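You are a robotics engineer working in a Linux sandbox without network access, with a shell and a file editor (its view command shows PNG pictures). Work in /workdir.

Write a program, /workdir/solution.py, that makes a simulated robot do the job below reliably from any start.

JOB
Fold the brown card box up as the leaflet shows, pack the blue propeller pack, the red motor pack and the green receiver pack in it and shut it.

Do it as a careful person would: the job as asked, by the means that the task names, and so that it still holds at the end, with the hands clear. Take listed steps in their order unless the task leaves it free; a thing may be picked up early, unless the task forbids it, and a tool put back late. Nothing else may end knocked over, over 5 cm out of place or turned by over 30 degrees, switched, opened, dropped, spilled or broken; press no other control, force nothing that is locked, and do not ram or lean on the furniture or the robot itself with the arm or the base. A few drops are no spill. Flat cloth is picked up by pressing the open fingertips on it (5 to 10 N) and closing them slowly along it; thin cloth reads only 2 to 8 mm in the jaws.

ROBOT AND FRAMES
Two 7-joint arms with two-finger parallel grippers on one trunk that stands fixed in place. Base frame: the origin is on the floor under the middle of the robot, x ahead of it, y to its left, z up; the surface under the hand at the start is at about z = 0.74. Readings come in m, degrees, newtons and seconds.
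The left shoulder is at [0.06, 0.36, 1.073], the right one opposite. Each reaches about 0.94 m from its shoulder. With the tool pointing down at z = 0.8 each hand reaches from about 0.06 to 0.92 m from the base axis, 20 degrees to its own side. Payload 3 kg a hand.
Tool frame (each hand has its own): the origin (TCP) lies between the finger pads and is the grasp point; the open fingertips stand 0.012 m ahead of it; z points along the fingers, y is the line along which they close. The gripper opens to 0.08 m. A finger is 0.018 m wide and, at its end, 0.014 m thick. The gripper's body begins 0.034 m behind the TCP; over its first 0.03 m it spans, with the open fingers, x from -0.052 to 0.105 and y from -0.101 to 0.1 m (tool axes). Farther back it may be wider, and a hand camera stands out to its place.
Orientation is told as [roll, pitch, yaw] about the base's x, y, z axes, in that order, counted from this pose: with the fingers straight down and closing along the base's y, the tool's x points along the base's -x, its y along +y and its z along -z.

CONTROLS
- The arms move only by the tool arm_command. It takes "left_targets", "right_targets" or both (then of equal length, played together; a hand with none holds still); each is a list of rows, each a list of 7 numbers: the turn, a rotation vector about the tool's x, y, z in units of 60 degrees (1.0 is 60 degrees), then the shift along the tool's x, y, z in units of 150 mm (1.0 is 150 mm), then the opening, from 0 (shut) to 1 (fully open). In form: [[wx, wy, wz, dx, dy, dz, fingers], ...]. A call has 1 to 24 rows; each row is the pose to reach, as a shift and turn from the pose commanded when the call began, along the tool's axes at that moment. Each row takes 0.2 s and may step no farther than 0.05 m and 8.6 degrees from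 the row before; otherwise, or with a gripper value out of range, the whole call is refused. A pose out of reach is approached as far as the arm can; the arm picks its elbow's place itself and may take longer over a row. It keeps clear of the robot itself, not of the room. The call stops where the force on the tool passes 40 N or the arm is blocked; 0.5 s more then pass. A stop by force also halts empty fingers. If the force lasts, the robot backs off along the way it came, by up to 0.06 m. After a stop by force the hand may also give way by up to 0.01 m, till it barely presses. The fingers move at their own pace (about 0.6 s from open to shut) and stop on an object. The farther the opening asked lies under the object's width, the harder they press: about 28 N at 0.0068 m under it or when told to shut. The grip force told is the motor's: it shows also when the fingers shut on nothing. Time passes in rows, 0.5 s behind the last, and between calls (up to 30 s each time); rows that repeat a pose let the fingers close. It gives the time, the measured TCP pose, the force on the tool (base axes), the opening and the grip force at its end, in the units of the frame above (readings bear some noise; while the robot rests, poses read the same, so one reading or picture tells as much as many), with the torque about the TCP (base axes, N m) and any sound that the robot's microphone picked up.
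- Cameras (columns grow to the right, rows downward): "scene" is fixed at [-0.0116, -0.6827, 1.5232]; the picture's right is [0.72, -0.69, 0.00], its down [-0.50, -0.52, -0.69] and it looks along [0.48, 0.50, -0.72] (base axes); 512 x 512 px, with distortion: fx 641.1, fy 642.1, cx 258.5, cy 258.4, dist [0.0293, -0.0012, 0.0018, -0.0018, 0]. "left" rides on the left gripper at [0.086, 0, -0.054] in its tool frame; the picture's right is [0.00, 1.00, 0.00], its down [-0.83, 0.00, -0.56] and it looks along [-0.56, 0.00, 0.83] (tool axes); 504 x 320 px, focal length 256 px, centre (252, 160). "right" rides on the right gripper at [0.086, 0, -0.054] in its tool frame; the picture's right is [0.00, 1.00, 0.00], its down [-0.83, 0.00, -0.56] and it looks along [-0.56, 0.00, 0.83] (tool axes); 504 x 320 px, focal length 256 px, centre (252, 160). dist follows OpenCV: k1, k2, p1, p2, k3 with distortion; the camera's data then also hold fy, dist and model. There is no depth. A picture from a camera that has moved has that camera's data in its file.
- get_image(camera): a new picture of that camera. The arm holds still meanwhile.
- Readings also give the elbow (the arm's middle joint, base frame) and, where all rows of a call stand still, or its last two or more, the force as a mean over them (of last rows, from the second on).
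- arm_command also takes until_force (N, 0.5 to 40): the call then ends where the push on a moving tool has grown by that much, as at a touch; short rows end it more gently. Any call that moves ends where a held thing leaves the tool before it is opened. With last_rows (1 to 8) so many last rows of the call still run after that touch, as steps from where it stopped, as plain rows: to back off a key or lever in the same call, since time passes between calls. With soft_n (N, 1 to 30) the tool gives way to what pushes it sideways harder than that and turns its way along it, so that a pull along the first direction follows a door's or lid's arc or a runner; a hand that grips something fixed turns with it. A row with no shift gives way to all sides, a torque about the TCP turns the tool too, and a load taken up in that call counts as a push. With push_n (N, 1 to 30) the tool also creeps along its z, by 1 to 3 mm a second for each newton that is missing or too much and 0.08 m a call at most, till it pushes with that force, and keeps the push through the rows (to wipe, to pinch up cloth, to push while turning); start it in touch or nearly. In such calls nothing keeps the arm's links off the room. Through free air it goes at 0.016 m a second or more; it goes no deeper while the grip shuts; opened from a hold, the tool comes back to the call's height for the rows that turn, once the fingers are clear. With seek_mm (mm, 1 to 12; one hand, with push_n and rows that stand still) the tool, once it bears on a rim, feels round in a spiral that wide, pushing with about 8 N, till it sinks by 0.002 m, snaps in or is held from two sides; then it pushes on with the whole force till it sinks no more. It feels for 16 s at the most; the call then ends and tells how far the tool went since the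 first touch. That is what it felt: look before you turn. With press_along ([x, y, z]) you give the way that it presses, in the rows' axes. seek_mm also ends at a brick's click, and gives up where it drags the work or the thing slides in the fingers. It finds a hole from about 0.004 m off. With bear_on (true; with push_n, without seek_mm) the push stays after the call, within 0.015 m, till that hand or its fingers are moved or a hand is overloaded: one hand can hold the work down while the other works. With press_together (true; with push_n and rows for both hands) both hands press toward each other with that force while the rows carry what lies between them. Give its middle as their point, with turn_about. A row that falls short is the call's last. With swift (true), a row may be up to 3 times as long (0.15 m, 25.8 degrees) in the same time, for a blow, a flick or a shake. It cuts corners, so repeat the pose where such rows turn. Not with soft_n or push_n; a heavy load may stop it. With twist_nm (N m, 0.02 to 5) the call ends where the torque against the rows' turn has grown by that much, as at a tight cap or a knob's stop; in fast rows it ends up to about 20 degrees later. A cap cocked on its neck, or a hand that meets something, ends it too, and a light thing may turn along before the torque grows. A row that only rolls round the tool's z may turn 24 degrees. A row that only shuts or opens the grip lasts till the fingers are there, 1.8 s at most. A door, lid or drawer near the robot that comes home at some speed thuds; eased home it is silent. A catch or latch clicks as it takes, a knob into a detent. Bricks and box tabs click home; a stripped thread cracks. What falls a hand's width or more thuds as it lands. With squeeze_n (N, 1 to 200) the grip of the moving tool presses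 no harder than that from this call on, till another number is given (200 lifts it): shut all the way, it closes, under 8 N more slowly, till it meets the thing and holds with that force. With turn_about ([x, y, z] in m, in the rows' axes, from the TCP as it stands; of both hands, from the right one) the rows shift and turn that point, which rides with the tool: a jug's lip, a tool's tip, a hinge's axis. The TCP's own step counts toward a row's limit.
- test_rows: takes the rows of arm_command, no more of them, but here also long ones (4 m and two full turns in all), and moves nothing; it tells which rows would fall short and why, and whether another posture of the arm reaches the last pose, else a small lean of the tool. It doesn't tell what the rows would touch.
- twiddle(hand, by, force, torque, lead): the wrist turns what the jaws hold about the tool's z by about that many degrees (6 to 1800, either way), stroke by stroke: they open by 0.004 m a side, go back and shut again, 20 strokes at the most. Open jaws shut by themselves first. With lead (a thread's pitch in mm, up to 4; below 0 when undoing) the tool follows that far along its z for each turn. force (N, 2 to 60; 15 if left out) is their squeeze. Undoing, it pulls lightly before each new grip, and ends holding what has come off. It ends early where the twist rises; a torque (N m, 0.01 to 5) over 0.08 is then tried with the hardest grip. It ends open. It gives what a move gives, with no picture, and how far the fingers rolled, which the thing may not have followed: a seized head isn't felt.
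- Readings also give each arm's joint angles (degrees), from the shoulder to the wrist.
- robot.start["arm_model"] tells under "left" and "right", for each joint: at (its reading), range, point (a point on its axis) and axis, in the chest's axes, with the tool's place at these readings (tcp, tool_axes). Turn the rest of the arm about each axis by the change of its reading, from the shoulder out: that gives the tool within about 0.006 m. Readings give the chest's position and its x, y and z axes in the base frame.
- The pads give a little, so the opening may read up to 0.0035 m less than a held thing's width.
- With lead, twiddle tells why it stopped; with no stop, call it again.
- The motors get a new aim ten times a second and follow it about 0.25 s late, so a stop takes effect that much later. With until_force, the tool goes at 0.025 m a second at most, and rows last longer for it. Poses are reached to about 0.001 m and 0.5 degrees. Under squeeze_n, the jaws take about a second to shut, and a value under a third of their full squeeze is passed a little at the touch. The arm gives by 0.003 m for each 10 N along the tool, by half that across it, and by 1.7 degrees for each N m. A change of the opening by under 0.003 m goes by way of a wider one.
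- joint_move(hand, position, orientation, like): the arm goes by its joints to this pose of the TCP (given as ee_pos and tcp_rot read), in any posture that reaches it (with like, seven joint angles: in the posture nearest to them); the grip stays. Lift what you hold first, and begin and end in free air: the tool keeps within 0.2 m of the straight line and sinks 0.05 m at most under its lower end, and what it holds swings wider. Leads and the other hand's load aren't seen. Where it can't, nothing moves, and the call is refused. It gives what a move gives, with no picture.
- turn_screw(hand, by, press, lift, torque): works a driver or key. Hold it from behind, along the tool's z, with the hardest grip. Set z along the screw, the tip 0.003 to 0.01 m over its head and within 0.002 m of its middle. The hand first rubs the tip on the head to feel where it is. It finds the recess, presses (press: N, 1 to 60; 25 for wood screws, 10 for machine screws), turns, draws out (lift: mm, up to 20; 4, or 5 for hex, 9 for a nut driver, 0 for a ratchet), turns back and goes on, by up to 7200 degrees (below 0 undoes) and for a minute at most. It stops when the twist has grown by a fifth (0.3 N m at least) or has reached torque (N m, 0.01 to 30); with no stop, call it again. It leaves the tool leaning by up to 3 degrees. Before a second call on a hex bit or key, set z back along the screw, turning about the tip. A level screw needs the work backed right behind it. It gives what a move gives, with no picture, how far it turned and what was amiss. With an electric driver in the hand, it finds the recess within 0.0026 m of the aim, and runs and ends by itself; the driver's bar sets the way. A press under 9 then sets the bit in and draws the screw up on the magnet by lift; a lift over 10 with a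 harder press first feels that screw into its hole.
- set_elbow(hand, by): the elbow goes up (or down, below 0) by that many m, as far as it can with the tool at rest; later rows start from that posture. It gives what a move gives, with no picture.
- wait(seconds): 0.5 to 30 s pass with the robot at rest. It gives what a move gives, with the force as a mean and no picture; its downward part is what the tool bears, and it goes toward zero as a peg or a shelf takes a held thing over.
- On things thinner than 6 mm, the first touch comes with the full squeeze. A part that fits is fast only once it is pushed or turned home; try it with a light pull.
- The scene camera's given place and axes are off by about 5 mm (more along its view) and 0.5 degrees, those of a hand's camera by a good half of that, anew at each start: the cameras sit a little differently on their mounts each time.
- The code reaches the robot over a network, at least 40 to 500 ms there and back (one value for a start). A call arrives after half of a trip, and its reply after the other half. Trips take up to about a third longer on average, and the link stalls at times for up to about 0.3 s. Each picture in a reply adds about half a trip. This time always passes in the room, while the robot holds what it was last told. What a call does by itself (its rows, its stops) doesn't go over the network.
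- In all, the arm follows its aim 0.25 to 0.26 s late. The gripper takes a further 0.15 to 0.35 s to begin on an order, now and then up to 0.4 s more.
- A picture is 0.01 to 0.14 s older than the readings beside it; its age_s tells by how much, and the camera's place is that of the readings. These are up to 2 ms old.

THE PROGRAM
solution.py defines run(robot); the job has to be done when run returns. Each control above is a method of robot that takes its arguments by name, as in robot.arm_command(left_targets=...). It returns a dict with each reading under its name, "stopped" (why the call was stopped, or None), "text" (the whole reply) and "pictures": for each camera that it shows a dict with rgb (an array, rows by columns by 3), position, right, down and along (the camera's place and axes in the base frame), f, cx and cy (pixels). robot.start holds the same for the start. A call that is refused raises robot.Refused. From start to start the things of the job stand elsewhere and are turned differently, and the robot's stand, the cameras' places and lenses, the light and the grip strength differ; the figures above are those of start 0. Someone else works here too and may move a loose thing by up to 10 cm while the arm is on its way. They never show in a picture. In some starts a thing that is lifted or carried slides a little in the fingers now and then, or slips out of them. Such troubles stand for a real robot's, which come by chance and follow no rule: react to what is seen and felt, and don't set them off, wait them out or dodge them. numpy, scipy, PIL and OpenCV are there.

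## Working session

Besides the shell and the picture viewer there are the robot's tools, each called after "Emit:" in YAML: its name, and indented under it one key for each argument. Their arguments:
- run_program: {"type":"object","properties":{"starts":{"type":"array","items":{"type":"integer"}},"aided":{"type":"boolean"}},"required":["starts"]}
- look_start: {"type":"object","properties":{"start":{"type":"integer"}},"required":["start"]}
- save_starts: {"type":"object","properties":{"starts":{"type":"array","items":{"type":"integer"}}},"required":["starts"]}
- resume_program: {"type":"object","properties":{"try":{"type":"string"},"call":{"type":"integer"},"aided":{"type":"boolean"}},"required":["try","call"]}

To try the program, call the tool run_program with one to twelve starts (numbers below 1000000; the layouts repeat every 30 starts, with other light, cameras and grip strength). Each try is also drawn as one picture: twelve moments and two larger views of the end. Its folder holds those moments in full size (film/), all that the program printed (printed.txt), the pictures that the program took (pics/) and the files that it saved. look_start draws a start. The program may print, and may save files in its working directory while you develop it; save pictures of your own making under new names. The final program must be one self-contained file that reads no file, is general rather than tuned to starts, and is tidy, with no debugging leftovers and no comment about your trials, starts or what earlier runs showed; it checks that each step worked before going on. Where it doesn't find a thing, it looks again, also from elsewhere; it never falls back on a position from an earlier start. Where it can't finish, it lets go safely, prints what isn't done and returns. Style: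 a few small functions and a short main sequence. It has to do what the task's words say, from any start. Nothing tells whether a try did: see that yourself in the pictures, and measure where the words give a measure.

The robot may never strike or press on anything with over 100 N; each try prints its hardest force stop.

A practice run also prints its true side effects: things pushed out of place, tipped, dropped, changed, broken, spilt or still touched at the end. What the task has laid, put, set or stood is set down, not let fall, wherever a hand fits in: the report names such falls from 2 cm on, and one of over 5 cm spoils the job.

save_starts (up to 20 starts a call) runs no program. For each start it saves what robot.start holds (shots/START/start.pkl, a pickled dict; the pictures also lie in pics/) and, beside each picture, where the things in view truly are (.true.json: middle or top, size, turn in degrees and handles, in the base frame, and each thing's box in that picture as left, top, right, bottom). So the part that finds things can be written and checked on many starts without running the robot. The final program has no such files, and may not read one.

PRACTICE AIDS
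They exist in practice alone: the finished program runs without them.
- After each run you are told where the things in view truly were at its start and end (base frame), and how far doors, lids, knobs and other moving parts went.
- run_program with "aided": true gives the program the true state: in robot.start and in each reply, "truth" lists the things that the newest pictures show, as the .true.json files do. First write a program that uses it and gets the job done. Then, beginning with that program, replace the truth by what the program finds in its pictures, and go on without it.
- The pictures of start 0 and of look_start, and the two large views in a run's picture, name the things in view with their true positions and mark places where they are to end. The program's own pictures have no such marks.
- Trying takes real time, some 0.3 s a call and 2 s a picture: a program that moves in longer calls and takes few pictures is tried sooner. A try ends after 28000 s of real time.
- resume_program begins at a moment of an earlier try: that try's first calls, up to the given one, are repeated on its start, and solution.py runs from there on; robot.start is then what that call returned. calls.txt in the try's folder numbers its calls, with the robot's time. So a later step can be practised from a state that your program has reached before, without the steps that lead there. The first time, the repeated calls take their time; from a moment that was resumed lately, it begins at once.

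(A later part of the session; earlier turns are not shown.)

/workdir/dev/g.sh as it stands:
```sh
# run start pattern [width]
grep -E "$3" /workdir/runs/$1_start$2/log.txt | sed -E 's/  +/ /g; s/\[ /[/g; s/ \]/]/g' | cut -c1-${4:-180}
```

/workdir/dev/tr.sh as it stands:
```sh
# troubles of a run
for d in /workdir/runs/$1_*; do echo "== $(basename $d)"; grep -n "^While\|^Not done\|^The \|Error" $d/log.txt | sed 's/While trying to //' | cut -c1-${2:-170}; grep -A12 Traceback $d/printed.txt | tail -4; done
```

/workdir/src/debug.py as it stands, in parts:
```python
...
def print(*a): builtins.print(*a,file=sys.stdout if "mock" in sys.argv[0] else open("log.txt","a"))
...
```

Emit:
run_program:
  starts: [215,220,217,245,250]
  aided: true

```text
start 215: the program ran to its end; ended at 719 s after 327 calls; force stops 1, the hardest at 40 N; side effects: none; picture: runs/116_start215/film.png
truly, at the start (base frame, m): brown card box middle [0.473, -0.14, 0.741], turned 179.0 degrees; blue propeller pack middle [0.391, 0.129, 0.749], turned -26.0 degrees; brown card box inside top [0.473, -0.141, 0.743], turned 179.0 degrees; red motor pack middle [0.551, 0.09, 0.75], turned -56.0 degrees; green receiver pack middle [0.579, 0.172, 0.748], turned -29.0 degrees; label carton middle [0.733, -0.225, 1.249], turned -94.0 degrees; box leaflet middle [0.699, -0.17, 0.873], turned -90.0 degrees; bearing carton middle [0.733, 0.038, 1.243], turned -87.0 degrees; brown card box left back ear middle [0.569, -0.252, 0.741], turned to 0.0 degrees (shut 90.0, open 0.0); brown card box left side middle [0.57, -0.14, 0.741], turned to -0.0 degrees (shut 90.0, open 0.0); brown card box left lid wing middle [0.558, -0.363, 0.741], turned to 0.0 degrees (shut 90.0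, open 0.0); brown card box back wall middle [0.472, -0.252, 0.741], turned to -0.0 degrees (shut 90.0, open 0.0); brown card box lid middle [0.471, -0.359, 0.741], turned to 0.0 degrees (shut 90.0, open 0.0); brown card box left front ear middle [0.571, -0.028, 0.741], turned to -0.0 degrees (shut 90.0, open 0.0); brown card box right back ear middle [0.375, -0.25, 0.741], turned to 0.0 degrees (shut 90.0, open 0.0); brown card box inner wall middle [0.475, 0.03, 0.741], turned to 0.0 degrees (shut 90.0, open 0.0)
truly, at the end (base frame, m): brown card box middle [0.418, -0.071, 0.741], turned 179.0 degrees; brown card box wall top middle [0.42, 0.012, 0.792], turned to 90.9 degrees (shut 90.0, open 0.0); brown card box lid flap middle [0.419, 0.004, 0.773], turned to 87.5 degrees (shut 90.0, open 0.0); brown card box front wall middle [0.42, 0.016, 0.767], turned to 89.4 degrees (shut 90.0, open 0.0); brown card box inner wall middle [0.419, 0.008, 0.767], turned to 88.3 degrees (shut 90.0, open 0.0); brown card box lid middle [0.417, -0.078, 0.793], turned to 92.1 degrees (shut 90.0, open 0.0); brown card box left lid wing middle [0.485, -0.077, 0.773], turned to 89.1 degrees (shut 90.0, open 0.0); brown card box left side middle [0.489, -0.073, 0.767], turned to 89.2 degrees (shut 90.0, open 0.0); brown card box back wall middle [0.416, -0.159, 0.767], turned to 87.5 degrees (shut 90.0, open 0.0); brown card box right lid wing middle [0.35, -0.073, 0.773], turned to 89.1 degrees (shut 90.0, open 0.0); brown card box right side middle [0.346, -0.07, 0.767], turned to 89.2 degrees (shut 90.0, open 0.0); box leaflet middle [0.699, -0.17, 0.873], turned -90.0 degrees; bearing carton middle [0.733, 0.038, 1.243], turned -87.0 degrees; label carton middle [0.733, -0.225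, 1.249], turned -94.0 degrees; skid carton middle [0.733, -0.053, 1.255], turned -92.0 degrees; lens carton middle [0.733, -0.141, 1.247], turned -89.0 degrees
truly, parts that move: brown card box left back ear turns from 90 (shut) to 0 (open) degrees: 0 at the start, 0 to 167.7 on the way, 89.4 at the end; brown card box left side turns from 90 (shut) to 0 (open) degrees: -0 at the start, -0 to 125.4 on the way, 89.2 at the end; brown card box left lid wing turns from 90 (shut) to 0 (open) degrees: 0 at the start, 0 to 172 on the way, 89.1 at the end; brown card box back wall turns from 90 (shut) to 0 (open) degrees: -0 at the start, -0.7 to 90.5 on the way, 87.5 at the end; brown card box lid turns from 90 (shut) to 0 (open) degrees: 0 at the start, -1.4 to 92.1 on the way, 92.1 at the end; brown card box left front ear turns from 90 (shut) to 0 (open) degrees: -0 at the start, -0 to 167.5 on the way, 89.6 at the end; brown card box right back ear turns from 90 (shut) to 0 (open) degrees: 0 at the start, 0 to 167.8 on the way, 89.4 at the end; brown card box inner wall turns from 90 (shut) to 0 (open) degrees: 0 at the start, 0 to 102.5 on the way, 88.3 at the end

start 220: the program ran to its end; ended at 761 s after 376 calls; force stops 2, the hardest at 40 N; side effects: none; picture: runs/116_start220/film.png
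truly, at the start (base frame, m): brown card box middle [0.391, -0.208, 0.741], turned -174.0 degrees; blue propeller pack middle [0.362, 0.103, 0.749], turned 23.0 degrees; brown card box inside top [0.392, -0.209, 0.743], turned -174.0 degrees; red motor pack middle [0.542, 0.076, 0.75], turned -159.0 degrees; green receiver pack middle [0.574, 0.143, 0.748], turned 0.0 degrees; box leaflet middle [0.635, -0.201, 0.873], turned -90.0 degrees; brown card box left side middle [0.488, -0.197, 0.741], turned to -0.0 degrees (shut 90.0, open 0.0); brown card box left back ear middle [0.5, -0.308, 0.741], turned to 0.0 degrees (shut 90.0, open 0.0); brown card box back wall middle [0.404, -0.319, 0.741], turned to -0.0 degrees (shut 90.0, open 0.0); brown card box left front ear middle [0.475, -0.085, 0.741], turned to -0.0 degrees (shut 90.0, open 0.0); brown card box front wall middle [0.379, -0.096, 0.741], turned to -0.0 degrees (shut 90.0, open 0.0); brown card box right side middle [0.295, -0.218, 0.741], turned to -0.0 degrees (shut 90.0, open 0.0); brown card box right back ear middle [0.307, -0.329, 0.741], turned to 0.0 degrees (shut 90.0, open 0.0); brown card box left lid wing middle [0.502, -0.419, 0.741], turned to 0.0 degrees (shut 90.0, open 0.0); brown card box wall top middle [0.376, -0.067, 0.741], turned to -0.0 degrees (shut 90.0, open 0.0); brown card box lid middle [0.415, -0.426, 0.741], turned to 0.0 degrees (shut 90.0, open 0.0)
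truly, at the end (base frame, m): brown card box middle [0.354, 0.017, 0.741], turned 179.0 degrees; blue propeller pack middle [0.403, 0.043, 0.782], turned -42.0 degrees; brown card box inside top [0.354, 0.015, 0.743], turned 179.0 degrees; red motor pack middle [0.542, 0.076, 0.75], turned -159.0 degrees; green receiver pack middle [0.574, 0.143, 0.748], turned 0.0 degrees; brown card box lid flap middle [0.351, -0.256, 0.874], turned to 48.8 degrees (shut 90.0, open 0.0); brown card box left lid wing middle [0.42, -0.176, 0.829], turned to 89.2 degrees (shut 90.0, open 0.0); brown card box lid middle [0.352, -0.183, 0.811], turned to -0.4 degrees (shut 90.0, open 0.0); brown card box right lid wing middle [0.285, -0.175, 0.829], turned to 89.5 degrees (shut 90.0, open 0.0); brown card box wall top middle [0.355, 0.1, 0.793], turned to 85.9 degrees (shut 90.0, open 0.0); brown card box left front ear middle [0.398, 0.1, 0.768], turned to 89.6 degrees (shut 90.0, open 0.0); brown card box front wall middle [0.355, 0.104, 0.767], turned to 89.5 degrees (shut 90.0, open 0.0); brown card box inner wall middle [0.355, 0.097, 0.768], turned to 93.3 degrees (shut 90.0, open 0.0); brown card box left back ear middle [0.397, -0.067, 0.767], turned to 89.7 degrees (shut 90.0, open 0.0); brown card box back wall middle [0.353, -0.092, 0.755], turned to 31.8 degrees (shut 90.0, open 0.0); brown card box left side middle [0.426, 0.016, 0.767], turned to 89.0 degrees (shut 90.0, open 0.0)
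truly, parts that move: brown card box left side turns from 90 (shut) to 0 (open) degrees: -0 at the start, -0 to 125.9 on the way, 89 at the end; brown card box left back ear turns from 90 (shut) to 0 (open) degrees: 0 at the start, 0 to 167.6 on the way, 89.7 at the end; brown card box back wall turns from 90 (shut) to 0 (open) degrees: -0 at the start, -0.4 to 31.8 on the way, 31.8 at the end; brown card box left front ear turns from 90 (shut) to 0 (open) degrees: -0 at the start, -0 to 168 on the way, 89.6 at the end; brown card box front wall turns from 90 (shut) to 0 (open) degrees: -0 at the start, -0.4 to 90.5 on the way, 89.5 at the end; brown card box right side turns from 90 (shut) to 0 (open) degrees: -0 at the start, -0 to 130.9 on the way, 89 at the end; brown card box right back ear turns from 90 (shut) to 0 (open) degrees: 0 at the start, 0 to 166.2 on the way, 88.6 at the end; brown card box left lid wing turns from 90 (shut) to 0 (open) degrees: 0 at the start, 0 to 172 on the way, 89.2 at the end

start 217: the program ran to its end; ended at 839 s after 375 calls; force stops 0; side effects: none; picture: runs/116_start217/film.png
truly, at the start (base frame, m): brown card box middle [0.358, -0.147, 0.741], turned -169.0 degrees; blue propeller pack middle [0.345, 0.102, 0.749], turned 32.0 degrees; brown card box inside top [0.358, -0.149, 0.743], turned -169.0 degrees; red motor pack middle [0.434, 0.057, 0.75], turned -14.0 degrees; green receiver pack middle [0.55, 0.115, 0.748], turned -161.0 degrees; label carton middle [0.683, -0.225, 1.249], turned -94.0 degrees; box leaflet middle [0.642, -0.232, 0.873], turned -90.0 degrees; lamp strip carton middle [0.683, -0.317, 1.262], turned -87.0 degrees; brown card box left back ear middle [0.475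, -0.238, 0.741], turned to 0.0 degrees (shut 90.0, open 0.0); brown card box left lid wing middle [0.487, -0.348, 0.741], turned to 0.0 degrees (shut 90.0, open 0.0); brown card box left side middle [0.453, -0.128, 0.741], turned to -0.0 degrees (shut 90.0, open 0.0); brown card box left front ear middle [0.431, -0.018, 0.741], turned to -0.0 degrees (shut 90.0, open 0.0); brown card box back wall middle [0.38, -0.257, 0.741], turned to -0.0 degrees (shut 90.0, open 0.0); brown card box lid middle [0.401, -0.362, 0.741], turned to 0.0 degrees (shut 90.0, open 0.0); brown card box inner wall middle [0.325, 0.019, 0.741], turned to 0.0 degrees (shut 90.0, open 0.0); brown card box wall top middle [0.33, -0.009, 0.741], turned to -0.0 degrees (shut 90.0, open 0.0)
truly, at the end (base frame, m): brown card box middle [0.362, 0.035, 0.741], turned 178.0 degrees; brown card box wall top middle [0.364, 0.118, 0.793], turned to 90.3 degrees (shut 90.0, open 0.0); brown card box lid flap middle [0.364, 0.11, 0.773], turned to 87.7 degrees (shut 90.0, open 0.0); brown card box front wall middle [0.364, 0.122, 0.767], turned to 89.4 degrees (shut 90.0, open 0.0); brown card box inner wall middle [0.364, 0.115, 0.767], turned to 88.9 degrees (shut 90.0, open 0.0); brown card box lid middle [0.362, 0.028, 0.793], turned to 91.9 degrees (shut 90.0, open 0.0); brown card box left lid wing middle [0.429, 0.029, 0.774], turned to 88.8 degrees (shut 90.0, open 0.0); brown card box left side middle [0.434, 0.033, 0.767], turned to 89.2 degrees (shut 90.0, open 0.0); brown card box back wall middle [0.36, -0.053, 0.767], turned to 87.5 degrees (shut 90.0, open 0.0); brown card box right lid wing middle [0.294, 0.033, 0.774], turned to 87.8 degrees (shut 90.0, open 0.0); brown card box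 right side middle [0.29, 0.037, 0.767], turned to 89.2 degrees (shut 90.0, open 0.0); box leaflet middle [0.642, -0.232, 0.873], turned -90.0 degrees; label carton middle [0.683, -0.225, 1.249], turned -94.0 degrees; lamp strip carton middle [0.683, -0.317, 1.262], turned -87.0 degrees
truly, parts that move: brown card box left back ear turns from 90 (shut) to 0 (open) degrees: 0 at the start, 0 to 166.1 on the way, 89.4 at the end; brown card box left lid wing turns from 90 (shut) to 0 (open) degrees: 0 at the start, 0 to 172 on the way, 88.8 at the end; brown card box left side turns from 90 (shut) to 0 (open) degrees: -0 at the start, -0 to 127.4 on the way, 89.2 at the end; brown card box left front ear turns from 90 (shut) to 0 (open) degrees: -0 at the start, -0 to 167.9 on the way, 89.6 at the end; brown card box back wall turns from 90 (shut) to 0 (open) degrees: -0 at the start, -0.7 to 90.5 on the way, 87.5 at the end; brown card box lid turns from 90 (shut) to 0 (open) degrees: 0 at the start, -1.4 to 91.9 on the way, 91.9 at the end; brown card box inner wall turns from 90 (shut) to 0 (open) degrees: 0 at the start, 0 to 109.9 on the way, 88.9 at the end; brown card box wall top turns from 90 (shut) to 0 (open) degrees: -0 at the start, -0.1 to 96.8 on the way, 90.3 at the end

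start 245: the program ran to its end; ended at 800 s after 324 calls; force stops 0; side effects: none; picture: runs/116_start245/film.png
truly, at the start (base frame, m): brown card box middle [0.473, -0.14, 0.741], turned 179.0 degrees; blue propeller pack middle [0.391, 0.129, 0.749], turned -26.0 degrees; brown card box inside top [0.473, -0.141, 0.743], turned 179.0 degrees; red motor pack middle [0.551, 0.09, 0.75], turned -56.0 degrees; green receiver pack middle [0.579, 0.172, 0.748], turned -29.0 degrees; box leaflet middle [0.699, -0.17, 0.873], turned -90.0 degrees; brown card box left back ear middle [0.569, -0.252, 0.741], turned to 0.0 degrees (shut 90.0, open 0.0); brown card box left side middle [0.57, -0.14, 0.741], turned to -0.0 degrees (shut 90.0, open 0.0); label carton middle [0.733, -0.225, 1.249], turned -94.0 degrees; lens carton middle [0.733, -0.141, 1.247], turned -89.0 degrees; brown card box back wall middle [0.472, -0.252, 0.741], turned to -0.0 degrees (shut 90.0, open 0.0); brown card box left lid wing middle [0.558, -0.363, 0.741], turned to 0.0 degrees (shut 90.0, open 0.0); brown card box left front ear middle [0.571, -0.028, 0.741], turned to -0.0 degrees (shut 90.0, open 0.0); lamp strip carton middle [0.733, -0.317, 1.262], turned -87.0 degrees; skid carton middle [0.733, -0.053, 1.255], turned -92.0 degrees; brown card box lid middle [0.471, -0.359, 0.741], turned to 0.0 degrees (shut 90.0, open 0.0)
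truly, at the end (base frame, m): brown card box middle [0.42, -0.068, 0.741], turned -180.0 degrees; brown card box wall top middle [0.42, 0.016, 0.792], turned to 92.4 degrees (shut 90.0, open 0.0); brown card box lid flap middle [0.42, 0.007, 0.773], turned to 87.5 degrees (shut 90.0, open 0.0); brown card box front wall middle [0.42, 0.019, 0.767], turned to 89.4 degrees (shut 90.0, open 0.0); brown card box inner wall middle [0.42, 0.012, 0.767], turned to 86.8 degrees (shut 90.0, open 0.0); brown card box lid middle [0.42, -0.075, 0.793], turned to 92.2 degrees (shut 90.0, open 0.0); brown card box left side middle [0.492, -0.068, 0.767], turned to 89.4 degrees (shut 90.0, open 0.0); brown card box back wall middle [0.42, -0.156, 0.767], turned to 87.5 degrees (shut 90.0, open 0.0); brown card box right lid wing middle [0.352, -0.072, 0.773], turned to 88.3 degrees (shut 90.0, open 0.0); brown card box right side middle [0.348, -0.068, 0.767], turned to 89.4 degrees (shut 90.0, open 0.0); box leaflet middle [0.699, -0.17, 0.873], turned -90.0 degrees; bearing carton middle [0.733, 0.038, 1.243], turned -87.0 degrees; label carton middle [0.733, -0.225, 1.249], turned -94.0 degrees; lamp strip carton middle [0.733, -0.317, 1.262], turned -87.0 degrees; skid carton middle [0.733, -0.053, 1.255], turned -92.0 degrees; lens carton middle [0.733, -0.141, 1.247], turned -89.0 degrees
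truly, parts that move: brown card box left back ear turns from 90 (shut) to 0 (open) degrees: 0 at the start, 0 to 167 on the way, 89.4 at the end; brown card box left side turns from 90 (shut) to 0 (open) degrees: -0 at the start, -0 to 125.7 on the way, 89.4 at the end; brown card box back wall turns from 90 (shut) to 0 (open) degrees: -0 at the start, -0.4 to 90.5 on the way, 87.5 at the end; brown card box left lid wing turns from 90 (shut) to 0 (open) degrees: 0 at the start, 0 to 171.2 on the way, 89.1 at the end; brown card box left front ear turns from 90 (shut) to 0 (open) degrees: -0 at the start, -0 to 165.7 on the way, 89.6 at the end; brown card box lid turns from 90 (shut) to 0 (open) degrees: 0 at the start, -1.4 to 92.2 on the way, 92.2 at the end; brown card box right back ear turns from 90 (shut) to 0 (open) degrees: 0 at the start, 0 to 166.9 on the way, 89.4 at the end; brown card box right lid wing turns from 90 (shut) to 0 (open) degrees: 0 at the start, 0 to 169.7 on the way, 88.3 at the end

start 250: the program ran to its end; ended at 800 s after 358 calls; force stops 0; side effects: none; picture: runs/116_start250/film.png
truly, at the start (base frame, m): brown card box middle [0.391, -0.208, 0.741], turned -174.0 degrees; blue propeller pack middle [0.362, 0.103, 0.749], turned 23.0 degrees; brown card box inside top [0.392, -0.209, 0.743], turned -174.0 degrees; red motor pack middle [0.542, 0.076, 0.75], turned -159.0 degrees; green receiver pack middle [0.574, 0.143, 0.748], turned 0.0 degrees; box leaflet middle [0.635, -0.201, 0.873], turned -90.0 degrees; brown card box left side middle [0.488, -0.197, 0.741], turned to -0.0 degrees (shut 90.0, open 0.0); brown card box left back ear middle [0.5, -0.308, 0.741], turned to 0.0 degrees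 (shut 90.0, open 0.0); lens carton middle [0.683, -0.141, 1.247], turned -89.0 degrees; brown card box left front ear middle [0.475, -0.085, 0.741], turned to -0.0 degrees (shut 90.0, open 0.0); brown card box back wall middle [0.404, -0.319, 0.741], turned to -0.0 degrees (shut 90.0, open 0.0); skid carton middle [0.683, -0.053, 1.255], turned -92.0 degrees; brown card box front wall middle [0.379, -0.096, 0.741], turned to -0.0 degrees (shut 90.0, open 0.0); bearing carton middle [0.683, 0.038, 1.243], turned -87.0 degrees; brown card box left lid wing middle [0.502, -0.419, 0.741], turned to 0.0 degrees (shut 90.0, open 0.0); brown card box wall top middle [0.376, -0.067, 0.741], turned to -0.0 degrees (shut 90.0, open 0.0)
truly, at the end (base frame, m): brown card box middle [0.355, 0.034, 0.741], turned 179.0 degrees; brown card box wall top middle [0.357, 0.117, 0.793], turned to 90.1 degrees (shut 90.0, open 0.0); brown card box lid flap middle [0.356, 0.109, 0.773], turned to 87.6 degrees (shut 90.0, open 0.0); brown card box front wall middle [0.357, 0.121, 0.767], turned to 89.4 degrees (shut 90.0, open 0.0); brown card box inner wall middle [0.356, 0.113, 0.767], turned to 89.1 degrees (shut 90.0, open 0.0); brown card box lid middle [0.355, 0.027, 0.793], turned to 91.9 degrees (shut 90.0, open 0.0); brown card box left lid wing middle [0.423, 0.029, 0.773], turned to 88.1 degrees (shut 90.0, open 0.0); brown card box back wall middle [0.353, -0.054, 0.767], turned to 87.5 degrees (shut 90.0, open 0.0); brown card box left side middle [0.427, 0.032, 0.767], turned to 89.2 degrees (shut 90.0, open 0.0); brown card box right lid wing middle [0.288, 0.031, 0.773], turned to 89.9 degrees (shut 90.0, open 0.0); brown card box right side middle [0.283, 0.035,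 0.767], turned to 89.2 degrees (shut 90.0, open 0.0); box leaflet middle [0.635, -0.201, 0.873], turned -90.0 degrees; lens carton middle [0.683, -0.141, 1.247], turned -89.0 degrees; skid carton middle [0.683, -0.053, 1.255], turned -92.0 degrees
truly, parts that move: brown card box left side turns from 90 (shut) to 0 (open) degrees: -0 at the start, -0 to 122.8 on the way, 89.2 at the end; brown card box left back ear turns from 90 (shut) to 0 (open) degrees: 0 at the start, 0 to 167.2 on the way, 89.4 at the end; brown card box left front ear turns from 90 (shut) to 0 (open) degrees: -0 at the start, -0 to 166.3 on the way, 89.6 at the end; brown card box back wall turns from 90 (shut) to 0 (open) degrees: -0 at the start, -0.8 to 90.5 on the way, 87.5 at the end; brown card box front wall turns from 90 (shut) to 0 (open) degrees: -0 at the start, -0.5 to 90.5 on the way, 89.4 at the end; brown card box left lid wing turns from 90 (shut) to 0 (open) degrees: 0 at the start, 0 to 171.6 on the way, 88.1 at the end; brown card box wall top turns from 90 (shut) to 0 (open) degrees: -0 at the start, -0.1 to 97.6 on the way, 90.1 at the end; brown card box inner wall turns from 90 (shut) to 0 (open) degrees: 0 at the start, 0 to 111.4 on the way, 89.1 at the end
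```

```bash
cd /workdir; bash dev/tr.sh 116 220; grep -n "Stopped" runs/116_*/log.txt; bash dev/g.sh 116 220 "." 200 | tail -95
```

```text
== 116_start215
301:The box is folded, packed and shut.
== 116_start217
346:The box is folded, packed and shut.
== 116_start220
279:pack the blue propeller pack: the blue propeller pack slipped out of the fingers
295:pack the blue propeller pack: the blue propeller pack was not found
311:pack the blue propeller pack: the blue propeller pack was not found
327:pack the blue propeller pack: the blue propeller pack was not found
343:pack the blue propeller pack: the blue propeller pack was not found
== 116_start245
298:The box is folded, packed and shut.
== 116_start250
330:The box is folded, packed and shut.
runs/116_start220/log.txt:351:Stopped: could not pack the blue propeller pack. Not done: pack the packs, shut the box.
[282] pin:231 L[0. 76. 59.4] g79.9/0 F[-2 0 25] b[-2 -1 0]-0 fs=89 FW=90 ns=89 nbe=86 fw=89 wt=84 iw=95 
[283] raise_back:476 lF[-2 0 25] R[29.8 -314.9 36.9] g55.8/0 F[0 0 0] b[-2 -1 0]-0 fs=89 FW=90 ns=89 fw=89 wt=85 l=-1 iw=94 nw=90 
[284] raise_back:477 lF[-2 1 25] R[29. -229.8 178.6] g6.7/0 F[0 0 -1] b[-2 0 2]-0 t1 fs=89 FW=90 ns=89 fw=89 wt=85 l=9 iw=94 nw=90 
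[285] raise_back:477 lF[-1 1 25] R[29. -229.8 178.6] g6.7/0 F[0 0 0] b[-2 0 2]-0 t1 fs=89 FW=90 ns=89 fw=89 wt=85 l=9 iw=94 nw=90 
[286] raise_back:478 lF[-1 1 24] R[28.1 -51.7 225.6] g6.3/2 F[-1 -1 0] b[-1 0 2]-0 t1 fs=89 FW=90 ns=89 fw=89 wt=85 l=10 iw=94 nw=90 f=-3 
[287] raise_back:479 lF[-2 0 25] R[30.2 -263. 120.2] g6.3/2 F[1 -3 3] b[-1 0 0]-0 fs=89 FW=90 ns=89 fw=89 wt=86 l=3 iw=94 nw=90 f=94 
[288] raise_back:479 lF[-1 0 24] R[30.1 -263. 120.2] g6.2/2 F[1 -3 2] b[-1 0 0]-0 fs=89 FW=90 ns=89 fw=89 wt=86 l=3 iw=94 nw=90 f=94 
[289] raise_back:480 lF[0 -1 24] R[30.8 -188. 200.7] g6.1/0 F[-1 -1 0] b[-1 0 0]-0 fs=89 FW=90 ns=89 fw=89 wt=86 l=3 iw=93 nw=90 f=51 
[290] raise_back:481 lF[-1 0 25] R[31.9 -266.8 133.5] g50.7/0 F[0 0 0] b[-1 0 0]-0 fs=89 FW=90 ns=89 fw=89 wt=86 iw=93 nw=90 f=49 
[291] raise_back:482 lF[-1 1 26] R[28.6 -266.2 196.3] g50.7/0 F[0 0 0] b[-1 0 0]-0 fs=89 FW=90 ns=89 fw=89 wt=86 iw=93 nw=90 f=49 
[292] travel:215 L[17.2 100.7 215.1] g79.9/0 F[0 0 0] R[22.7 -190.8 215.6] g80.1/0 F[-1 -1 0] b[-2 0 0]-0 fs=89 FW=90 fw=89 wt=86 iw=93 nw=90 f=49 
SEE[294] box True 0.91 [355.4 17.4 -0.7] err [1.2 0.7 -0.1] FW106/90 bw31 f48/49 B[135 122] R[186 60] G[217 128]
[295] stow:962 R[39.7 -351.8 216.3] g80.1/0 F[0 -1 1] b[-1 0 -1]-0 fs=89 FW=90 ns=89 fw=89 wt=86 iw=93 nw=90 f=49 
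[296] pick:916 L[135.1 123.1 74.8] g79.9/0 F[0 -1 0] b[-1 0 -1]-0 fs=89 FW=90 fw=89 wt=86 iw=93 nw=90 f=49 
SEE[297] blue True [355.4 17.4 -0.7] err [1.2 0.7 -0.1] FW106/90 B[135 123] R[186 62] G[217 128]
[298] pick:925 L[133.9 123.1 30.] g48.0/0 F[0 0 0] b[-1 0 -1]-0 fs=89 FW=90 fw=89 wt=86 iw=93 nw=90 f=49 
[299] pick:926 L[134.7 121.8 11.] g48.0/0 F[0 0 0] b[-1 0 -1]-0 fs=89 FW=90 fw=89 wt=86 iw=93 nw=90 f=49 
[300] grip:142 L[134.7 121.8 11.] g33.0/28 F[0 0 0] b[-1 0 -1]-0 fs=89 FW=90 fw=89 wt=86 iw=93 nw=90 f=49 
[301] pick:931 L[134.1 121.5 36.4] g33.0/27 F[0 0 -2] b[-1 0 -1]-0 fs=89 FW=90 fw=89 wt=86 iw=93 nw=90 f=49 
[302] set_down:942 L[2.7 -35.2 75.9] g0.1/21 F[0 -1 -1] b[-1 0 -1]-0 fs=89 bw=32 FW=90 ns=89 wt=86 iw=93 f=49 ['stopped in row 15 (left hand): the held thing left the tool; the commanded pose is now t
[303] set_down:942 b[-1 0 -1]-0 fs=89 bw=32 FW=90 ns=89 wt=86 iw=93 f=49 
[304] set_down:942 L[-0.6 -37.9 76.1] g0.1/20 F[1 0 -1] R[39.8 -351.2 216.3] g80.1/0 F[-1 0 0] b[-1 0 -1]-0 fs=89 bw=32 FW=90 ns=89 wt=86 iw=93 f=49 
While trying to pack the blue propeller pack: the blue propeller pack slipped out of the fingers
[305] let_go:1091 L[-0.5 -37.9 76.1] g0.1/21 F[0 0 0] b[-1 0 -1]-0 fs=89 bw=32 FW=90 ns=89 wt=86 iw=93 f=49 
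[306] let_go:1091 R[39.8 -351.3 216.2] g80.1/0 F[0 0 0] b[-1 0 -1]-0 fs=89 bw=32 FW=90 ns=89 wt=86 iw=93 f=49 
[307] travel:215 L[18. 99.9 214.6] g79.8/0 F[0 0 0] R[18.8 -191.3 214.6] g80.1/0 F[0 -1 0] b[-1 0 -1]-0 bw=32 FW=90 fw=89 wt=86 iw=93 nw=90 f=49 
SEE[309] box True 0.9 [355.1 17.4 -0.6] err [1.1 0.7 0.1] FW106/90 B[135 123]![88.4 95.6] R[186 60] G[217 128]
[310] stow:962 R[41.1 -347.7 214.5] g80.1/0 F[0 1 0] b[-1 0 -1]-0 fs=89 FW=90 ns=89 fw=89 wt=86 iw=93 nw=90 f=49 
[311] pick:916 L[134.6 122.1 75.9] g79.8/0 F[1 1 -1] b[-1 0 -1]-0 fs=89 FW=90 fw=89 wt=86 iw=93 nw=90 f=49 
SEE[312] blue False [355.1 17.4 -0.6] err [0.9 0.7 -0.1] FW106/90 B[135 123]![88.4 95.6] R[186 61] G[217 128]
[313] find_pack:905 L[15.1 84.1 240.7] g79.8/0 F[0 0 0] b[-1 0 -1]-0 fs=89 FW=90 ns=89 fw=89 wt=86 iw=93 nw=90 f=49 
SEE[314] blue False [355.1 17.4 -0.6] err [0.9 0.5 0.1] FW106/90 B[135 123]![88.4 95.6] R[186 60] G[218 127]
[315] find_pack:905 L[16.9 79.7 239.9] g79.8/0 F[0 0 1] b[-1 0 -1]-0 fs=89 FW=90 ns=89 fw=89 wt=86 iw=93 nw=90 f=49 
SEE[316] blue False [355.1 17.4 -0.6] err [0.9 0.5 0.1] FW106/90 B[135 123]![88.4 95.6] R[187 60] G[218 127]
[317] find_pack:905 L[16.9 60.6 241.2] g79.8/0 F[0 0 0] b[-1 0 -1]-0 fs=89 FW=90 ns=89 fw=89 wt=86 iw=93 nw=90 f=49 
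SEE[318] blue False [355.1 17.4 -0.6] err [0.9 0.5 0.1] FW106/90 B[135 123]![88.4 95.6] R[186 60] G[218 127]
[319] find_pack:905 L[16. 151. 240.3] g79.8/0 F[1 0 0] b[-1 0 -1]-0 fs=89 FW=90 ns=89 fw=89 wt=86 iw=93 nw=90 f=49 
SEE[320] blue False [355.1 17.4 -0.6] err [0.9 0.5 0.1] FW106/90 B[135 123]![88.4 95.6] R[186 60] G[218 127]
While trying to pack the blue propeller pack: the blue propeller pack was not found
[321] let_go:1091 L[15.9 150.8 240.2] g79.8/0 F[0 0 0] b[-1 0 -1]-0 fs=89 FW=90 ns=89 fw=89 wt=86 iw=93 nw=90 f=49 
[322] let_go:1091 R[41.3 -347.4 214.4] g80.1/0 F[0 0 0] b[-1 0 -1]-0 fs=89 FW=90 ns=89 fw=89 wt=86 iw=93 nw=90 f=49 
[323] travel:215 L[19.3 100.2 215.] g79.8/0 F[0 0 0] R[22.5 -191.2 216.6] g80.1/0 F[-1 0 0] b[-1 0 -1]-0 fs=89 FW=90 fw=89 wt=86 iw=93 nw=90 f=49 
SEE[325] box True 0.88 [355.6 17.6 -0.7] err [1.4 0.9 -0.2] FW106/90 B[134 123]![88.4 95.6] R[186 60] G[218 127]
[326] stow:962 R[39.1 -349.8 214.4] g80.1/0 F[0 0 1] b[-2 -1 0]-0 fs=89 FW=90 ns=89 fw=89 wt=86 iw=93 nw=90 f=49 
[327] pick:916 L[135.9 123.5 76.6] g79.8/0 F[0 0 -1] b[-2 -1 0]-0 fs=89 FW=90 fw=89 wt=86 iw=93 nw=90 f=49 
SEE[328] blue False [355.6 17.6 -0.7] err [1.4 0.9 -0.2] FW106/90 B[134 123]![88.4 95.6] R[186 61] G[217 128]
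[329] find_pack:905 L[14.1 79.8 238.7] g79.8/0 F[0 0 0] b[-2 -1 0]-0 fs=89 FW=90 ns=89 fw=89 wt=86 iw=93 nw=90 f=49 
SEE[330] blue False [355.6 17.6 -0.7] err [1.3 0.7 -0.] FW106/90 B[134 123]![88.4 95.6] R[186 60] G[217 127]
[331] find_pack:905 L[18. 82.1 241.7] g79.8/0 F[-1 0 0] b[-2 -1 0]-0 fs=89 FW=90 ns=89 fw=89 wt=86 iw=93 nw=90 f=49 
SEE[332] blue False [355.6 17.6 -0.7] err [1.3 0.7 -0.] FW106/90 B[134 123]![88.4 95.6] R[186 60] G[217 127]
[333] find_pack:905 L[16. 60.1 237.6] g79.8/0 F[0 0 0] b[-2 -1 0]-0 fs=89 FW=90 ns=89 fw=89 wt=86 iw=93 nw=90 f=49 
SEE[334] blue False [355.6 17.6 -0.7] err [1.3 0.7 -0.] FW106/90 B[134 123]![88.4 95.6] R[186 60] G[217 127]
[335] find_pack:905 L[13.9 152.8 239.5] g79.8/0 F[0 0 0] b[-2 -1 0]-0 fs=89 FW=90 ns=89 fw=89 wt=86 iw=93 nw=90 f=49 
SEE[336] blue False [355.6 17.6 -0.7] err [1.3 0.7 -0.] FW106/90 B[134 123]![88.4 95.6] R[185 61] G[218 127]
While trying to pack the blue propeller pack: the blue propeller pack was not found
[337] let_go:1091 L[14.1 152.6 240.1] g79.8/0 F[0 0 0] b[-2 -1 0]-0 fs=89 FW=90 ns=89 fw=89 wt=86 iw=93 nw=90 f=49 
[338] let_go:1091 R[39.5 -349.2 213.7] g80.1/0 F[0 0 0] b[-2 -1 0]-0 fs=89 FW=90 ns=89 fw=89 wt=86 iw=93 nw=90 f=49 
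[339] travel:215 L[16.8 100.8 215.2] g79.8/0 F[0 0 1] R[21.7 -188.2 214.6] g80.1/0 F[0 0 0] b[-2 -1 0]-0 bw=32 FW=90 fw=89 wt=86 iw=93 nw=90 f=49 
SEE[341] box True 0.88 [355.4 17.8 -0.8] err [1.4 1.1 -0.1] FW106/90 B[134 123]![88.4 95.6] R[186 60] G[218 127]
[342] stow:962 R[40.2 -349.2 215.6] g80.1/0 F[0 0 0] b[-1 -1 -1]-0 fs=89 FW=90 ns=89 fw=89 wt=86 iw=93 nw=90 f=49 
[343] pick:916 L[133.2 123.3 76.7] g79.8/0 F[0 1 0] b[-1 -1 -1]-0 fs=89 FW=90 fw=89 wt=86 iw=93 nw=90 f=49 
SEE[344] blue False [355.4 17.8 -0.8] err [1.2 1.1 -0.2] FW106/90 B[134 123]![88.4 95.6] R[186 61] G[217 128]
[345] find_pack:905 L[14.7 81. 239.5] g79.8/0 F[0 0 0] b[-1 -1 -1]-0 fs=89 FW=90 ns=89 fw=89 wt=86 iw=93 nw=90 f=49 
SEE[346] blue False [355.4 17.8 -0.8] err [1.2 0.9 -0.1] FW106/90 B[134 123]![88.4 95.6] R[186 60] G[217 127]
[347] find_pack:905 L[15.2 84.3 241.2] g79.8/0 F[1 0 0] b[-1 -1 -1]-0 fs=89 FW=90 ns=89 fw=89 wt=86 iw=93 nw=90 f=49 
SEE[348] blue False [355.4 17.8 -0.8] err [1.2 0.9 -0.1] FW106/90 B[134 123]![88.4 95.6] R[186 60] G[218 127]
[349] find_pack:905 L[16.9 58.4 239.1] g79.8/0 F[0 0 0] b[-1 -1 -1]-0 fs=89 FW=90 ns=89 fw=89 wt=86 iw=93 nw=90 f=49 
SEE[350] blue False [355.4 17.8 -0.8] err [1.2 0.9 -0.1] FW106/90 B[134 123]![88.4 95.6] R[186 60] G[217 128]
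[351] find_pack:905 L[14.4 151. 240.1] g79.8/0 F[0 0 0] b[-1 -1 -1]-0 fs=89 FW=90 ns=89 fw=89 wt=86 iw=93 nw=90 f=49 
SEE[352] blue False [355.4 17.8 -0.8] err [1.2 0.9 -0.1] FW106/90 B[134 123]![88.4 95.6] R[186 60] G[218 127]
While trying to pack the blue propeller pack: the blue propeller pack was not found
[353] let_go:1091 L[14.5 150.9 240.9] g79.8/0 F[0 0 0] b[-1 -1 -1]-0 fs=89 FW=90 ns=89 fw=89 wt=86 iw=93 nw=90 f=49 
[354] let_go:1091 R[40.1 -349.2 215.4] g80.1/0 F[0 0 0] b[-1 -1 -1]-0 fs=89 FW=90 ns=89 fw=89 wt=86 iw=93 nw=90 f=49 
[355] travel:215 L[17.7 100.4 215.1] g79.8/0 F[-1 0 0] R[22.8 -187.3 215.9] g80.1/0 F[0 0 0] b[-1 -1 -1]-0 bw=32 FW=90 fw=89 wt=86 iw=93 nw=90 f=49 
SEE[357] box True 0.89 [355.5 18. -0.6] err [1.5 1.3 0.] FW106/90 B[135 122]![88.4 95.6] R[186 59] G[218 126]
[358] stow:962 R[40.8 -352.6 214.1] g80.1/0 F[0 0 -1] b[-1 -1 0]-0 fs=89 FW=90 ns=89 fw=89 wt=86 iw=93 nw=90 f=49 
[359] pick:916 L[133.8 120.9 75.9] g79.8/0 F[1 -1 0] b[-1 -1 0]-0 fs=89 FW=90 fw=89 wt=86 iw=93 nw=90 f=49 
SEE[360] blue False [355.5 18. -0.6] err [1.2 1.2 -0.1] FW106/90 B[135 122]![88.4 95.6] R[186 61] G[217 127]
[361] find_pack:905 L[15.2 80.7 238.4] g79.8/0 F[0 0 -1] b[-1 -1 0]-0 fs=89 FW=90 ns=89 fw=89 wt=86 iw=93 nw=90 f=49 
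SEE[362] blue False [355.5 18. -0.6] err [1.2 1.1 0.] FW106/90 B[135 122]![88.4 95.6] R[187 60] G[218 127]
[363] find_pack:905 L[16. 81.8 241.1] g79.8/0 F[0 -1 -1] b[-1 -1 0]-0 fs=89 FW=90 ns=89 fw=89 wt=86 iw=93 nw=90 f=49 
SEE[364] blue False [355.5 18. -0.6] err [1.2 1.1 0.] FW106/90 B[135 122]![88.4 95.6] R[186 60] G[218 127]
[365] find_pack:905 L[18.6 59.9 243.7] g79.8/0 F[-1 0 0] b[-1 -1 0]-0 fs=89 FW=90 ns=89 fw=89 wt=86 iw=93 nw=90 f=49 
SEE[366] blue False [355.5 18. -0.6] err [1.2 1.1 0.] FW106/90 B[135 122]![88.4 95.6] R[186 59] G[218 127]
[367] find_pack:905 L[14.9 151.6 237.1] g79.8/0 F[0 1 0] b[-1 -1 0]-0 fs=89 FW=90 ns=89 fw=89 wt=86 iw=93 nw=90 f=49 
SEE[368] blue False [355.5 18. -0.6] err [1.2 1.1 0.] FW106/90 B[135 122]![88.4 95.6] R[186 60] G[218 127]
While trying to pack the blue propeller pack: the blue propeller pack was not found
[369] let_go:1091 L[14.9 151.4 237.3] g79.8/0 F[0 0 0] b[-1 -1 0]-0 fs=89 FW=90 ns=89 fw=89 wt=86 iw=93 nw=90 f=49 
[370] let_go:1091 R[40.8 -351.7 214.2] g80.1/0 F[0 0 0] b[-1 -1 0]-0 fs=89 FW=90 ns=89 fw=89 wt=86 iw=93 nw=90 f=49 
[371] travel:215 L[15.8 100.2 215.2] g79.8/0 F[0 1 0] R[19.1 -188.7 213.9] g80.1/0 F[0 0 0] b[-1 -1 0]-0 bw=32 FW=90 fw=89 wt=86 iw=93 nw=90 f=49 
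SEE[373] box True 0.87 [355.2 17.7 -0.6] err [1.2 1.1 0.] FW106/90 B[135 122]![88.4 95.6] R[186 60] G[218 127]
[374] let_go:1091 L[16.1 100.4 215.3] g79.8/0 F[0 0 0] b[-1 -1 0]-0 bw=32 FW=90 fw=89 wt=86 iw=93 nw=90 f=49 
[375] let_go:1091 R[20.2 -188.4 213.9] g80.1/0 F[0 0 0] b[-1 -1 0]-0 bw=32 FW=90 fw=89 wt=86 iw=93 nw=90 f=49 
[376] run:1161 L[16.1 100.4 215.3] g79.8/0 F[0 0 0] R[20.2 -188.4 213.9] g80.1/0 F[0 0 0] b[-1 -1 0]-0 bw=32 FW=90 fw=89 wt=86 iw=93 nw=90 f=49 
Stopped: could not pack the blue propeller pack. Not done: pack the packs, shut the box.
```

View /workdir/runs/116_start220/film.png

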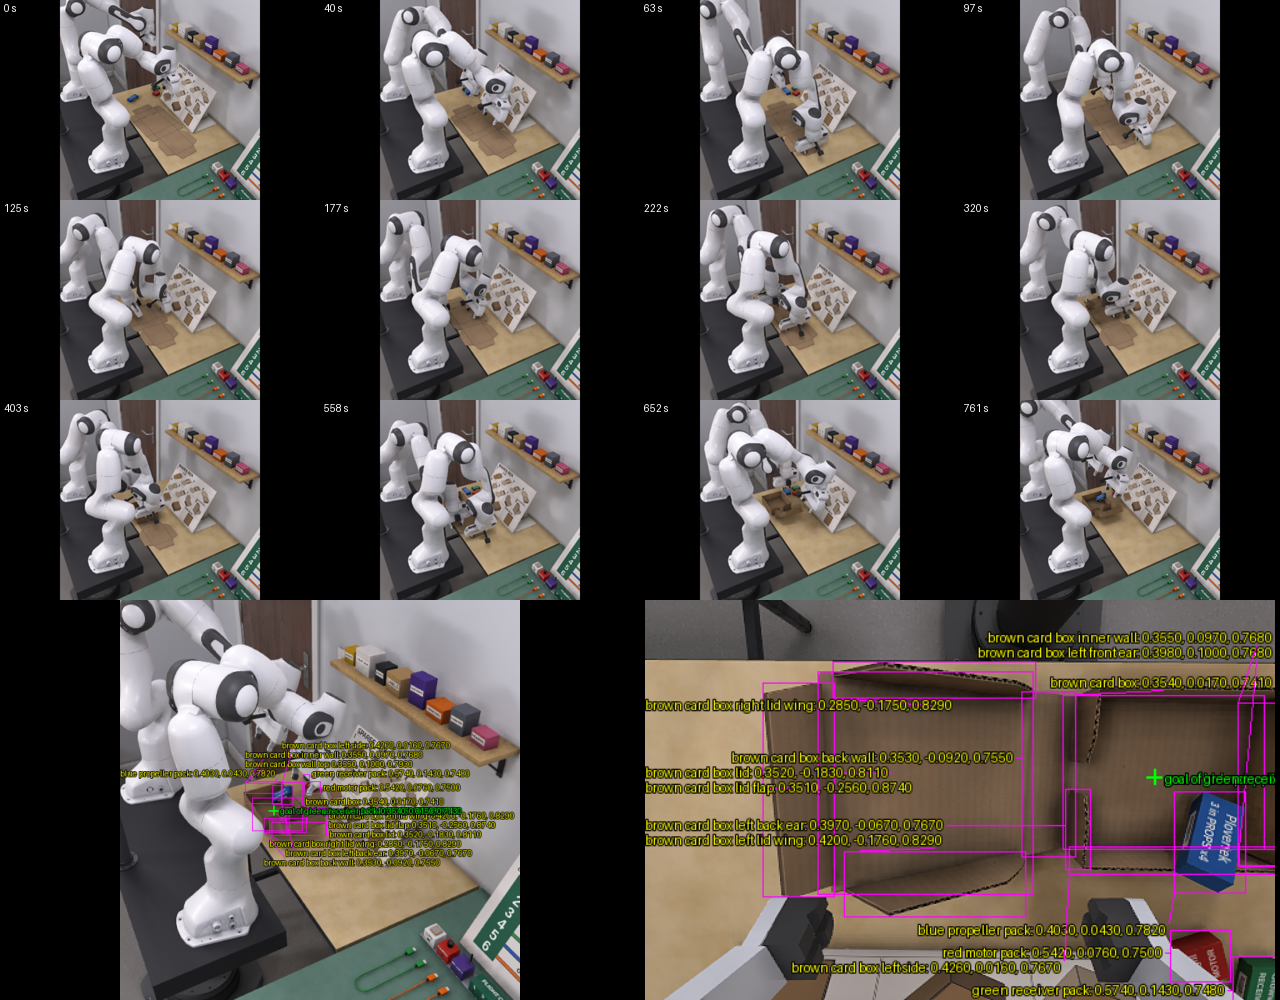

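```bash
cd /workdir; ls runs/115_start215/pics | tail -24; python3 - <<'E'
from PIL import Image
import glob
fs=sorted(glob.glob('runs/115_start215/pics/*_right.png'))[-4:]
print(fs)
im=Image.new('RGB',(1008,640))
for i,f in enumerate(fs): im.paste(Image.open(f),(504*(i%2),320*(i//2)))
im.save('/tmp/m.png')
E
bash dev/g.sh 116 215 "." 190 | sed -n '/slide/,/crease/p' | head -60
```

```text
188_left.json
188_left.png
189_right.json
189_right.png
197_left.json
197_left.png
198_right.json
198_right.png
220_left.json
220_left.png
221_right.json
221_right.png
239_left.json
239_left.png
240_right.json
240_right.png
263_left.json
263_left.png
264_right.json
264_right.png
285_left.json
285_left.png
286_right.json
286_right.png
['runs/115_start215/pics/221_right.png', 'runs/115_start215/pics/240_right.png', 'runs/115_start215/pics/264_right.png', 'runs/115_start215/pics/286_right.png']
[156] slide:430 L[0.4 83.5 30.2] g36.0/0 F[0 -1 1] b[0 -1 0]0 fs=89 iw=98 wt=81 FW=90 ns=89 
[157] grip:142 L[0.2 83.6 30.2] g9.5/18 F[0 0 0] b[0 0 0]0 fs=89 iw=100 wt=81 FW=90 ns=89 
[158] slide:433 L[-3.6 142.5 30.] g9.5/19 F[0 0 0] b[-2 59 0]1 fs=89 iw=100 wt=81 FW=90 ns=89 
[159] grip:142 L[-3.6 142.5 30.] g36.2/0 F[0 0 0] b[-2 59 0]1 fs=89 iw=99 wt=80 FW=90 ns=89 
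[160] travel:215 L[20.2 99.9 170.3] g80.0/0 F[0 0 0] R[25.1 -189.1 171.5] g79.5/0 F[0 0 0] b[-2 59 0]1 fs=89 iw=99 wt=80 FW=90 ns=89 
SEE[162] box True 0.98 [416.2 -81.6 -0.2] err [0.5 1.3 -0.1] B[-26 211] R[134 172] G[162 254]
[163] travel:215 L[-34.7 -211. 88.5] g80.0/0 F[-1 -1 1] R[125.8 -256.1 91.6] g0.1/15 F[0 0 0] b[0 -1 0]0 fs=89 wt=80 ns=89 
[164] pin:227 L[-34.6 -211. 5.7] g79.9/0 F[-1 6 18] b[0 -1 0]0 fs=89 iw=99 ns=89 
[165] pin:231 L[-34.7 -211. 5.6] g79.9/0 F[-4 8 23] b[0 -1 0]0 fs=89 iw=99 ns=89 
[166] pin:231 L[-34.6 -211. 5.6] g79.9/0 F[-2 0 26] b[0 -1 0]0 fs=89 iw=99 ns=89 
[167] pin:231 L[-34.7 -211. 5.5] g79.9/0 F[-5 3 29] b[0 -1 0]0 fs=89 iw=99 ns=89 
[168] lift_edge:279 lF[-4 3 29] R[124.9 -255.6 1.5] g0.1/16 F[0 0 0] b[0 -1 0]0 fs=89 iw=99 ns=89 
[169] lift_edge:284 lF[-4 3 29] R[124.2 -256. 1.] g0.1/16 F[0 0 0] b[0 -1 0]0 fs=89 iw=99 ns=89 
[170] lift_edge:284 lF[-4 2 29] R[123. -255.6 0.5] g0.1/15 F[0 0 1] b[0 -1 0]0 fs=89 iw=99 ns=89 
[171] lift_edge:284 lF[-4 3 29] R[122.3 -256.3 1.] g0.1/15 F[0 0 0] b[0 -1 0]0 fs=89 iw=99 ns=89 
[172] lift_edge:284 lF[-4 3 29] R[120.1 -255.6 1.3] g0.1/16 F[0 0 0] b[0 -1 0]0 fs=89 iw=99 ns=89 
[173] lift_edge:284 lF[-4 3 29] R[119.6 -256. 0.5] g0.1/16 F[0 1 1] b[0 -1 0]0 fs=89 iw=99 ns=89 
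[174] lift_edge:284 lF[-4 3 29] R[119.5 -256. 1.3] g0.1/15 F[6 -1 0] b[0 -1 0]0 fs=89 fw=1 iw=99 ns=89 
[175] lift_edge:284 lF[-4 3 29] R[119.5 -256. 1.7] g0.1/16 F[9 0 0] b[0 -1 0]0 fs=89 fw=2 iw=99 ns=89 
[176] lift_edge:284 lF[-5 3 29] R[119.4 -256.1 0.9] g0.1/15 F[10 -1 0] b[0 -1 0]0 fs=89 iw=99 ns=89 
[177] lift_edge:284 lF[-5 3 29] R[118.9 -256.4 1.3] g0.1/15 F[14 -2 0] b[0 -2 0]0 fs=89 fw=1 iw=99 ns=89 
[178] lift_edge:284 lF[-5 4 29] R[118.6 -256.7 1.3] g0.1/16 F[16 -3 0] b[1 -2 0]0 fs=89 fw=1 iw=99 ns=89 
[179] lift_edge:286 lF[-6 3 29] R[101.8 -256.4 30.6] g0.1/16 F[7 -2 2] b[1 -2 0]-1 fs=89 fw=52 iw=99 ns=89 
[180] crack:296 lF[-5 3 28] R[127.5 -255.6 9.7] g0.1/16 F[1 0 0] b[1 -2 0]-1 fs=89 fw=24 iw=99 ns=89 
[181] travel:215 L[21.5 99.7 170.5] g80.0/0 F[0 0 0] R[22.6 -189.6 169.2] g79.7/0 F[-1 1 -1] b[1 -1 0]-1 fs=89 fw=24 iw=99 wt=80 FW=90 
SEE[183] box True 0.94 [417. -81.8 -0.5] err [-0.2 0.8 -0.] B[-28 211] R[132 173] G[159 255]
[184] travel:215 L[-124.9 -215.7 87.4] g0.0/23 F[1 -1 0] R[35.1 -259.6 88.6] g79.7/0 F[1 0 0] b[0 -1 0]-0 fs=89 fw=24 ns=89 
[185] pin:227 R[34.8 -262.3 6.3] g79.7/0 F[-7 -1 23] b[0 -1 0]-0 fs=89 fw=24 ns=89 
[186] pin:231 R[34.8 -262.2 6.2] g79.7/0 F[-6 -3 31] b[0 -1 0]-0 fs=89 fw=24 ns=89 
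[187] pin:231 R[34.8 -262.2 6.1] g79.7/0 F[3 0 27] b[0 -1 0]-0 fs=89 fw=24 ns=89 
[188] pin:231 R[34.8 -262.2 6.1] g79.7/0 F[5 1 29] b[0 -1 0]-0 fs=89 fw=24 ns=89 
[189] lift_edge:279 L[-126.2 -216.6 3.7] g0.0/22 F[0 0 0] rF[5 1 29] b[0 -1 0]-0 fs=89 fw=24 ns=89 
[190] lift_edge:284 L[-125.8 -216.5 0.8] g0.0/23 F[0 0 0] rF[5 2 29] b[0 -1 0]-0 fs=89 fw=24 ns=89 
[191] lift_edge:284 L[-124.3 -215.6 0.6] g0.0/22 F[0 0 0] rF[5 2 29] b[0 -1 0]-0 fs=89 fw=24 ns=89 
[192] lift_edge:284 L[-122.7 -216.1 0.6] g0.0/23 F[0 0 0] rF[5 1 29] b[0 -1 0]-0 fs=89 fw=24 ns=89 
[193] lift_edge:284 L[-121.1 -216.1 1.3] g0.0/23 F[0 0 0] rF[5 2 29] b[0 -1 0]-0 fs=89 fw=24 ns=89 
[194] lift_edge:284 L[-120. -215.8 0.8] g0.0/23 F[0 0 1] rF[4 1 29] b[0 -1 0]-0 fs=89 fw=24 ns=89 
[195] lift_edge:284 L[-118.8 -216.3 0.5] g0.0/23 F[-2 0 2] rF[5 1 29] b[0 -1 0]-0 fs=89 fw=24 ns=89 
[196] lift_edge:284 L[-118.6 -216.3 0.5] g0.0/23 F[-4 -1 2] rF[5 1 29] b[0 -1 0]-0 fs=89 fw=24 ns=89 
[197] lift_edge:284 L[-118.6 -216.3 0.6] g0.0/22 F[-6 -1 2] rF[5 2 29] b[0 -1 0]-0 fs=89 fw=24 ns=89 
[198] lift_edge:284 L[-118.5 -216.3 0.6] g0.0/23 F[-9 2 3] rF[5 1 29] b[0 -1 0]-0 fs=89 fw=24 ns=89 
[199] lift_edge:284 L[-118.6 -216.3 0.6] g0.0/22 F[-11 0 2] rF[5 1 29] b[0 -1 0]-0 fs=89 fw=24 ns=89 
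[200] lift_edge:284 L[-118.5 -216.3 0.6] g0.0/23 F[-15 3 4] rF[6 1 28] b[0 -1 0]-0 fs=89 fw=24 ns=89 
[201] lift_edge:284 L[-118.4 -216.3 0.6] g0.0/23 F[-17 2 4] rF[6 1 28] b[0 -1 0]-0 fs=89 fw=24 ns=89 
[202] lift_edge:286 L[-98.2 -216.6 32.6] g0.0/23 F[-6 -1 1] rF[7 2 28] b[3 0 0]-0 fs=89 fw=24 nw=57 ns=89 
[203] crack:296 L[-127.1 -216. 8.9] g0.0/23 F[0 1 0] rF[7 1 28] b[3 0 0]-0 fs=89 fw=24 nw=26 ns=89 
[204] travel:215 L[20.1 100.1 170.1] g80.0/0 F[0 -1 0] R[22.9 -191.6 170.8] g79.7/0 F[0 0 -2] b[1 -1 0]-0 fs=89 fw=24 iw=99 wt=80 FW=90 
SEE[206] box True 0.91 [417.5 -82. -0.9] err [-0.2 0.7 -0.] B[-29 211] R[131 174] G[157 257]
[207] travel:215 L[89.9 -169.1 89.7] g50.2/0 F[-1 0 0] R[0.1 -328.4 90.3] g69.5/0 F[0 1 0] b[1 -1 0]-0 fs=89 fw=24 nw=26 ns=89 
[208] travel:215 L[91.1 -214. 89.2] g50.2/0 F[-1 0 0] R[-0. -328.7 90.2] g69.5/0 F[0 0 0] b[1 -1 0]-0 fs=89 fw=24 nw=26 ns=89 
[209] pin:227 R[0. -328.8 6.1] g69.6/0 F[-5 3 27] b[1 -1 0]-0 fs=89 fw=24 nw=26 ns=89 
[210] pin:231 R[0. -328.8 6.1] g69.6/0 F[-1 2 29] b[1 -1 0]-0 fs=89 fw=24 nw=26 ns=89 
[211] crease:317 L[90.7 -214.5 9.1] g50.2/0 F[0 0 0] rF[0 2 30] b[1 -1 0]-0 fs=89 fw=24 nw=26 ns=89 
```

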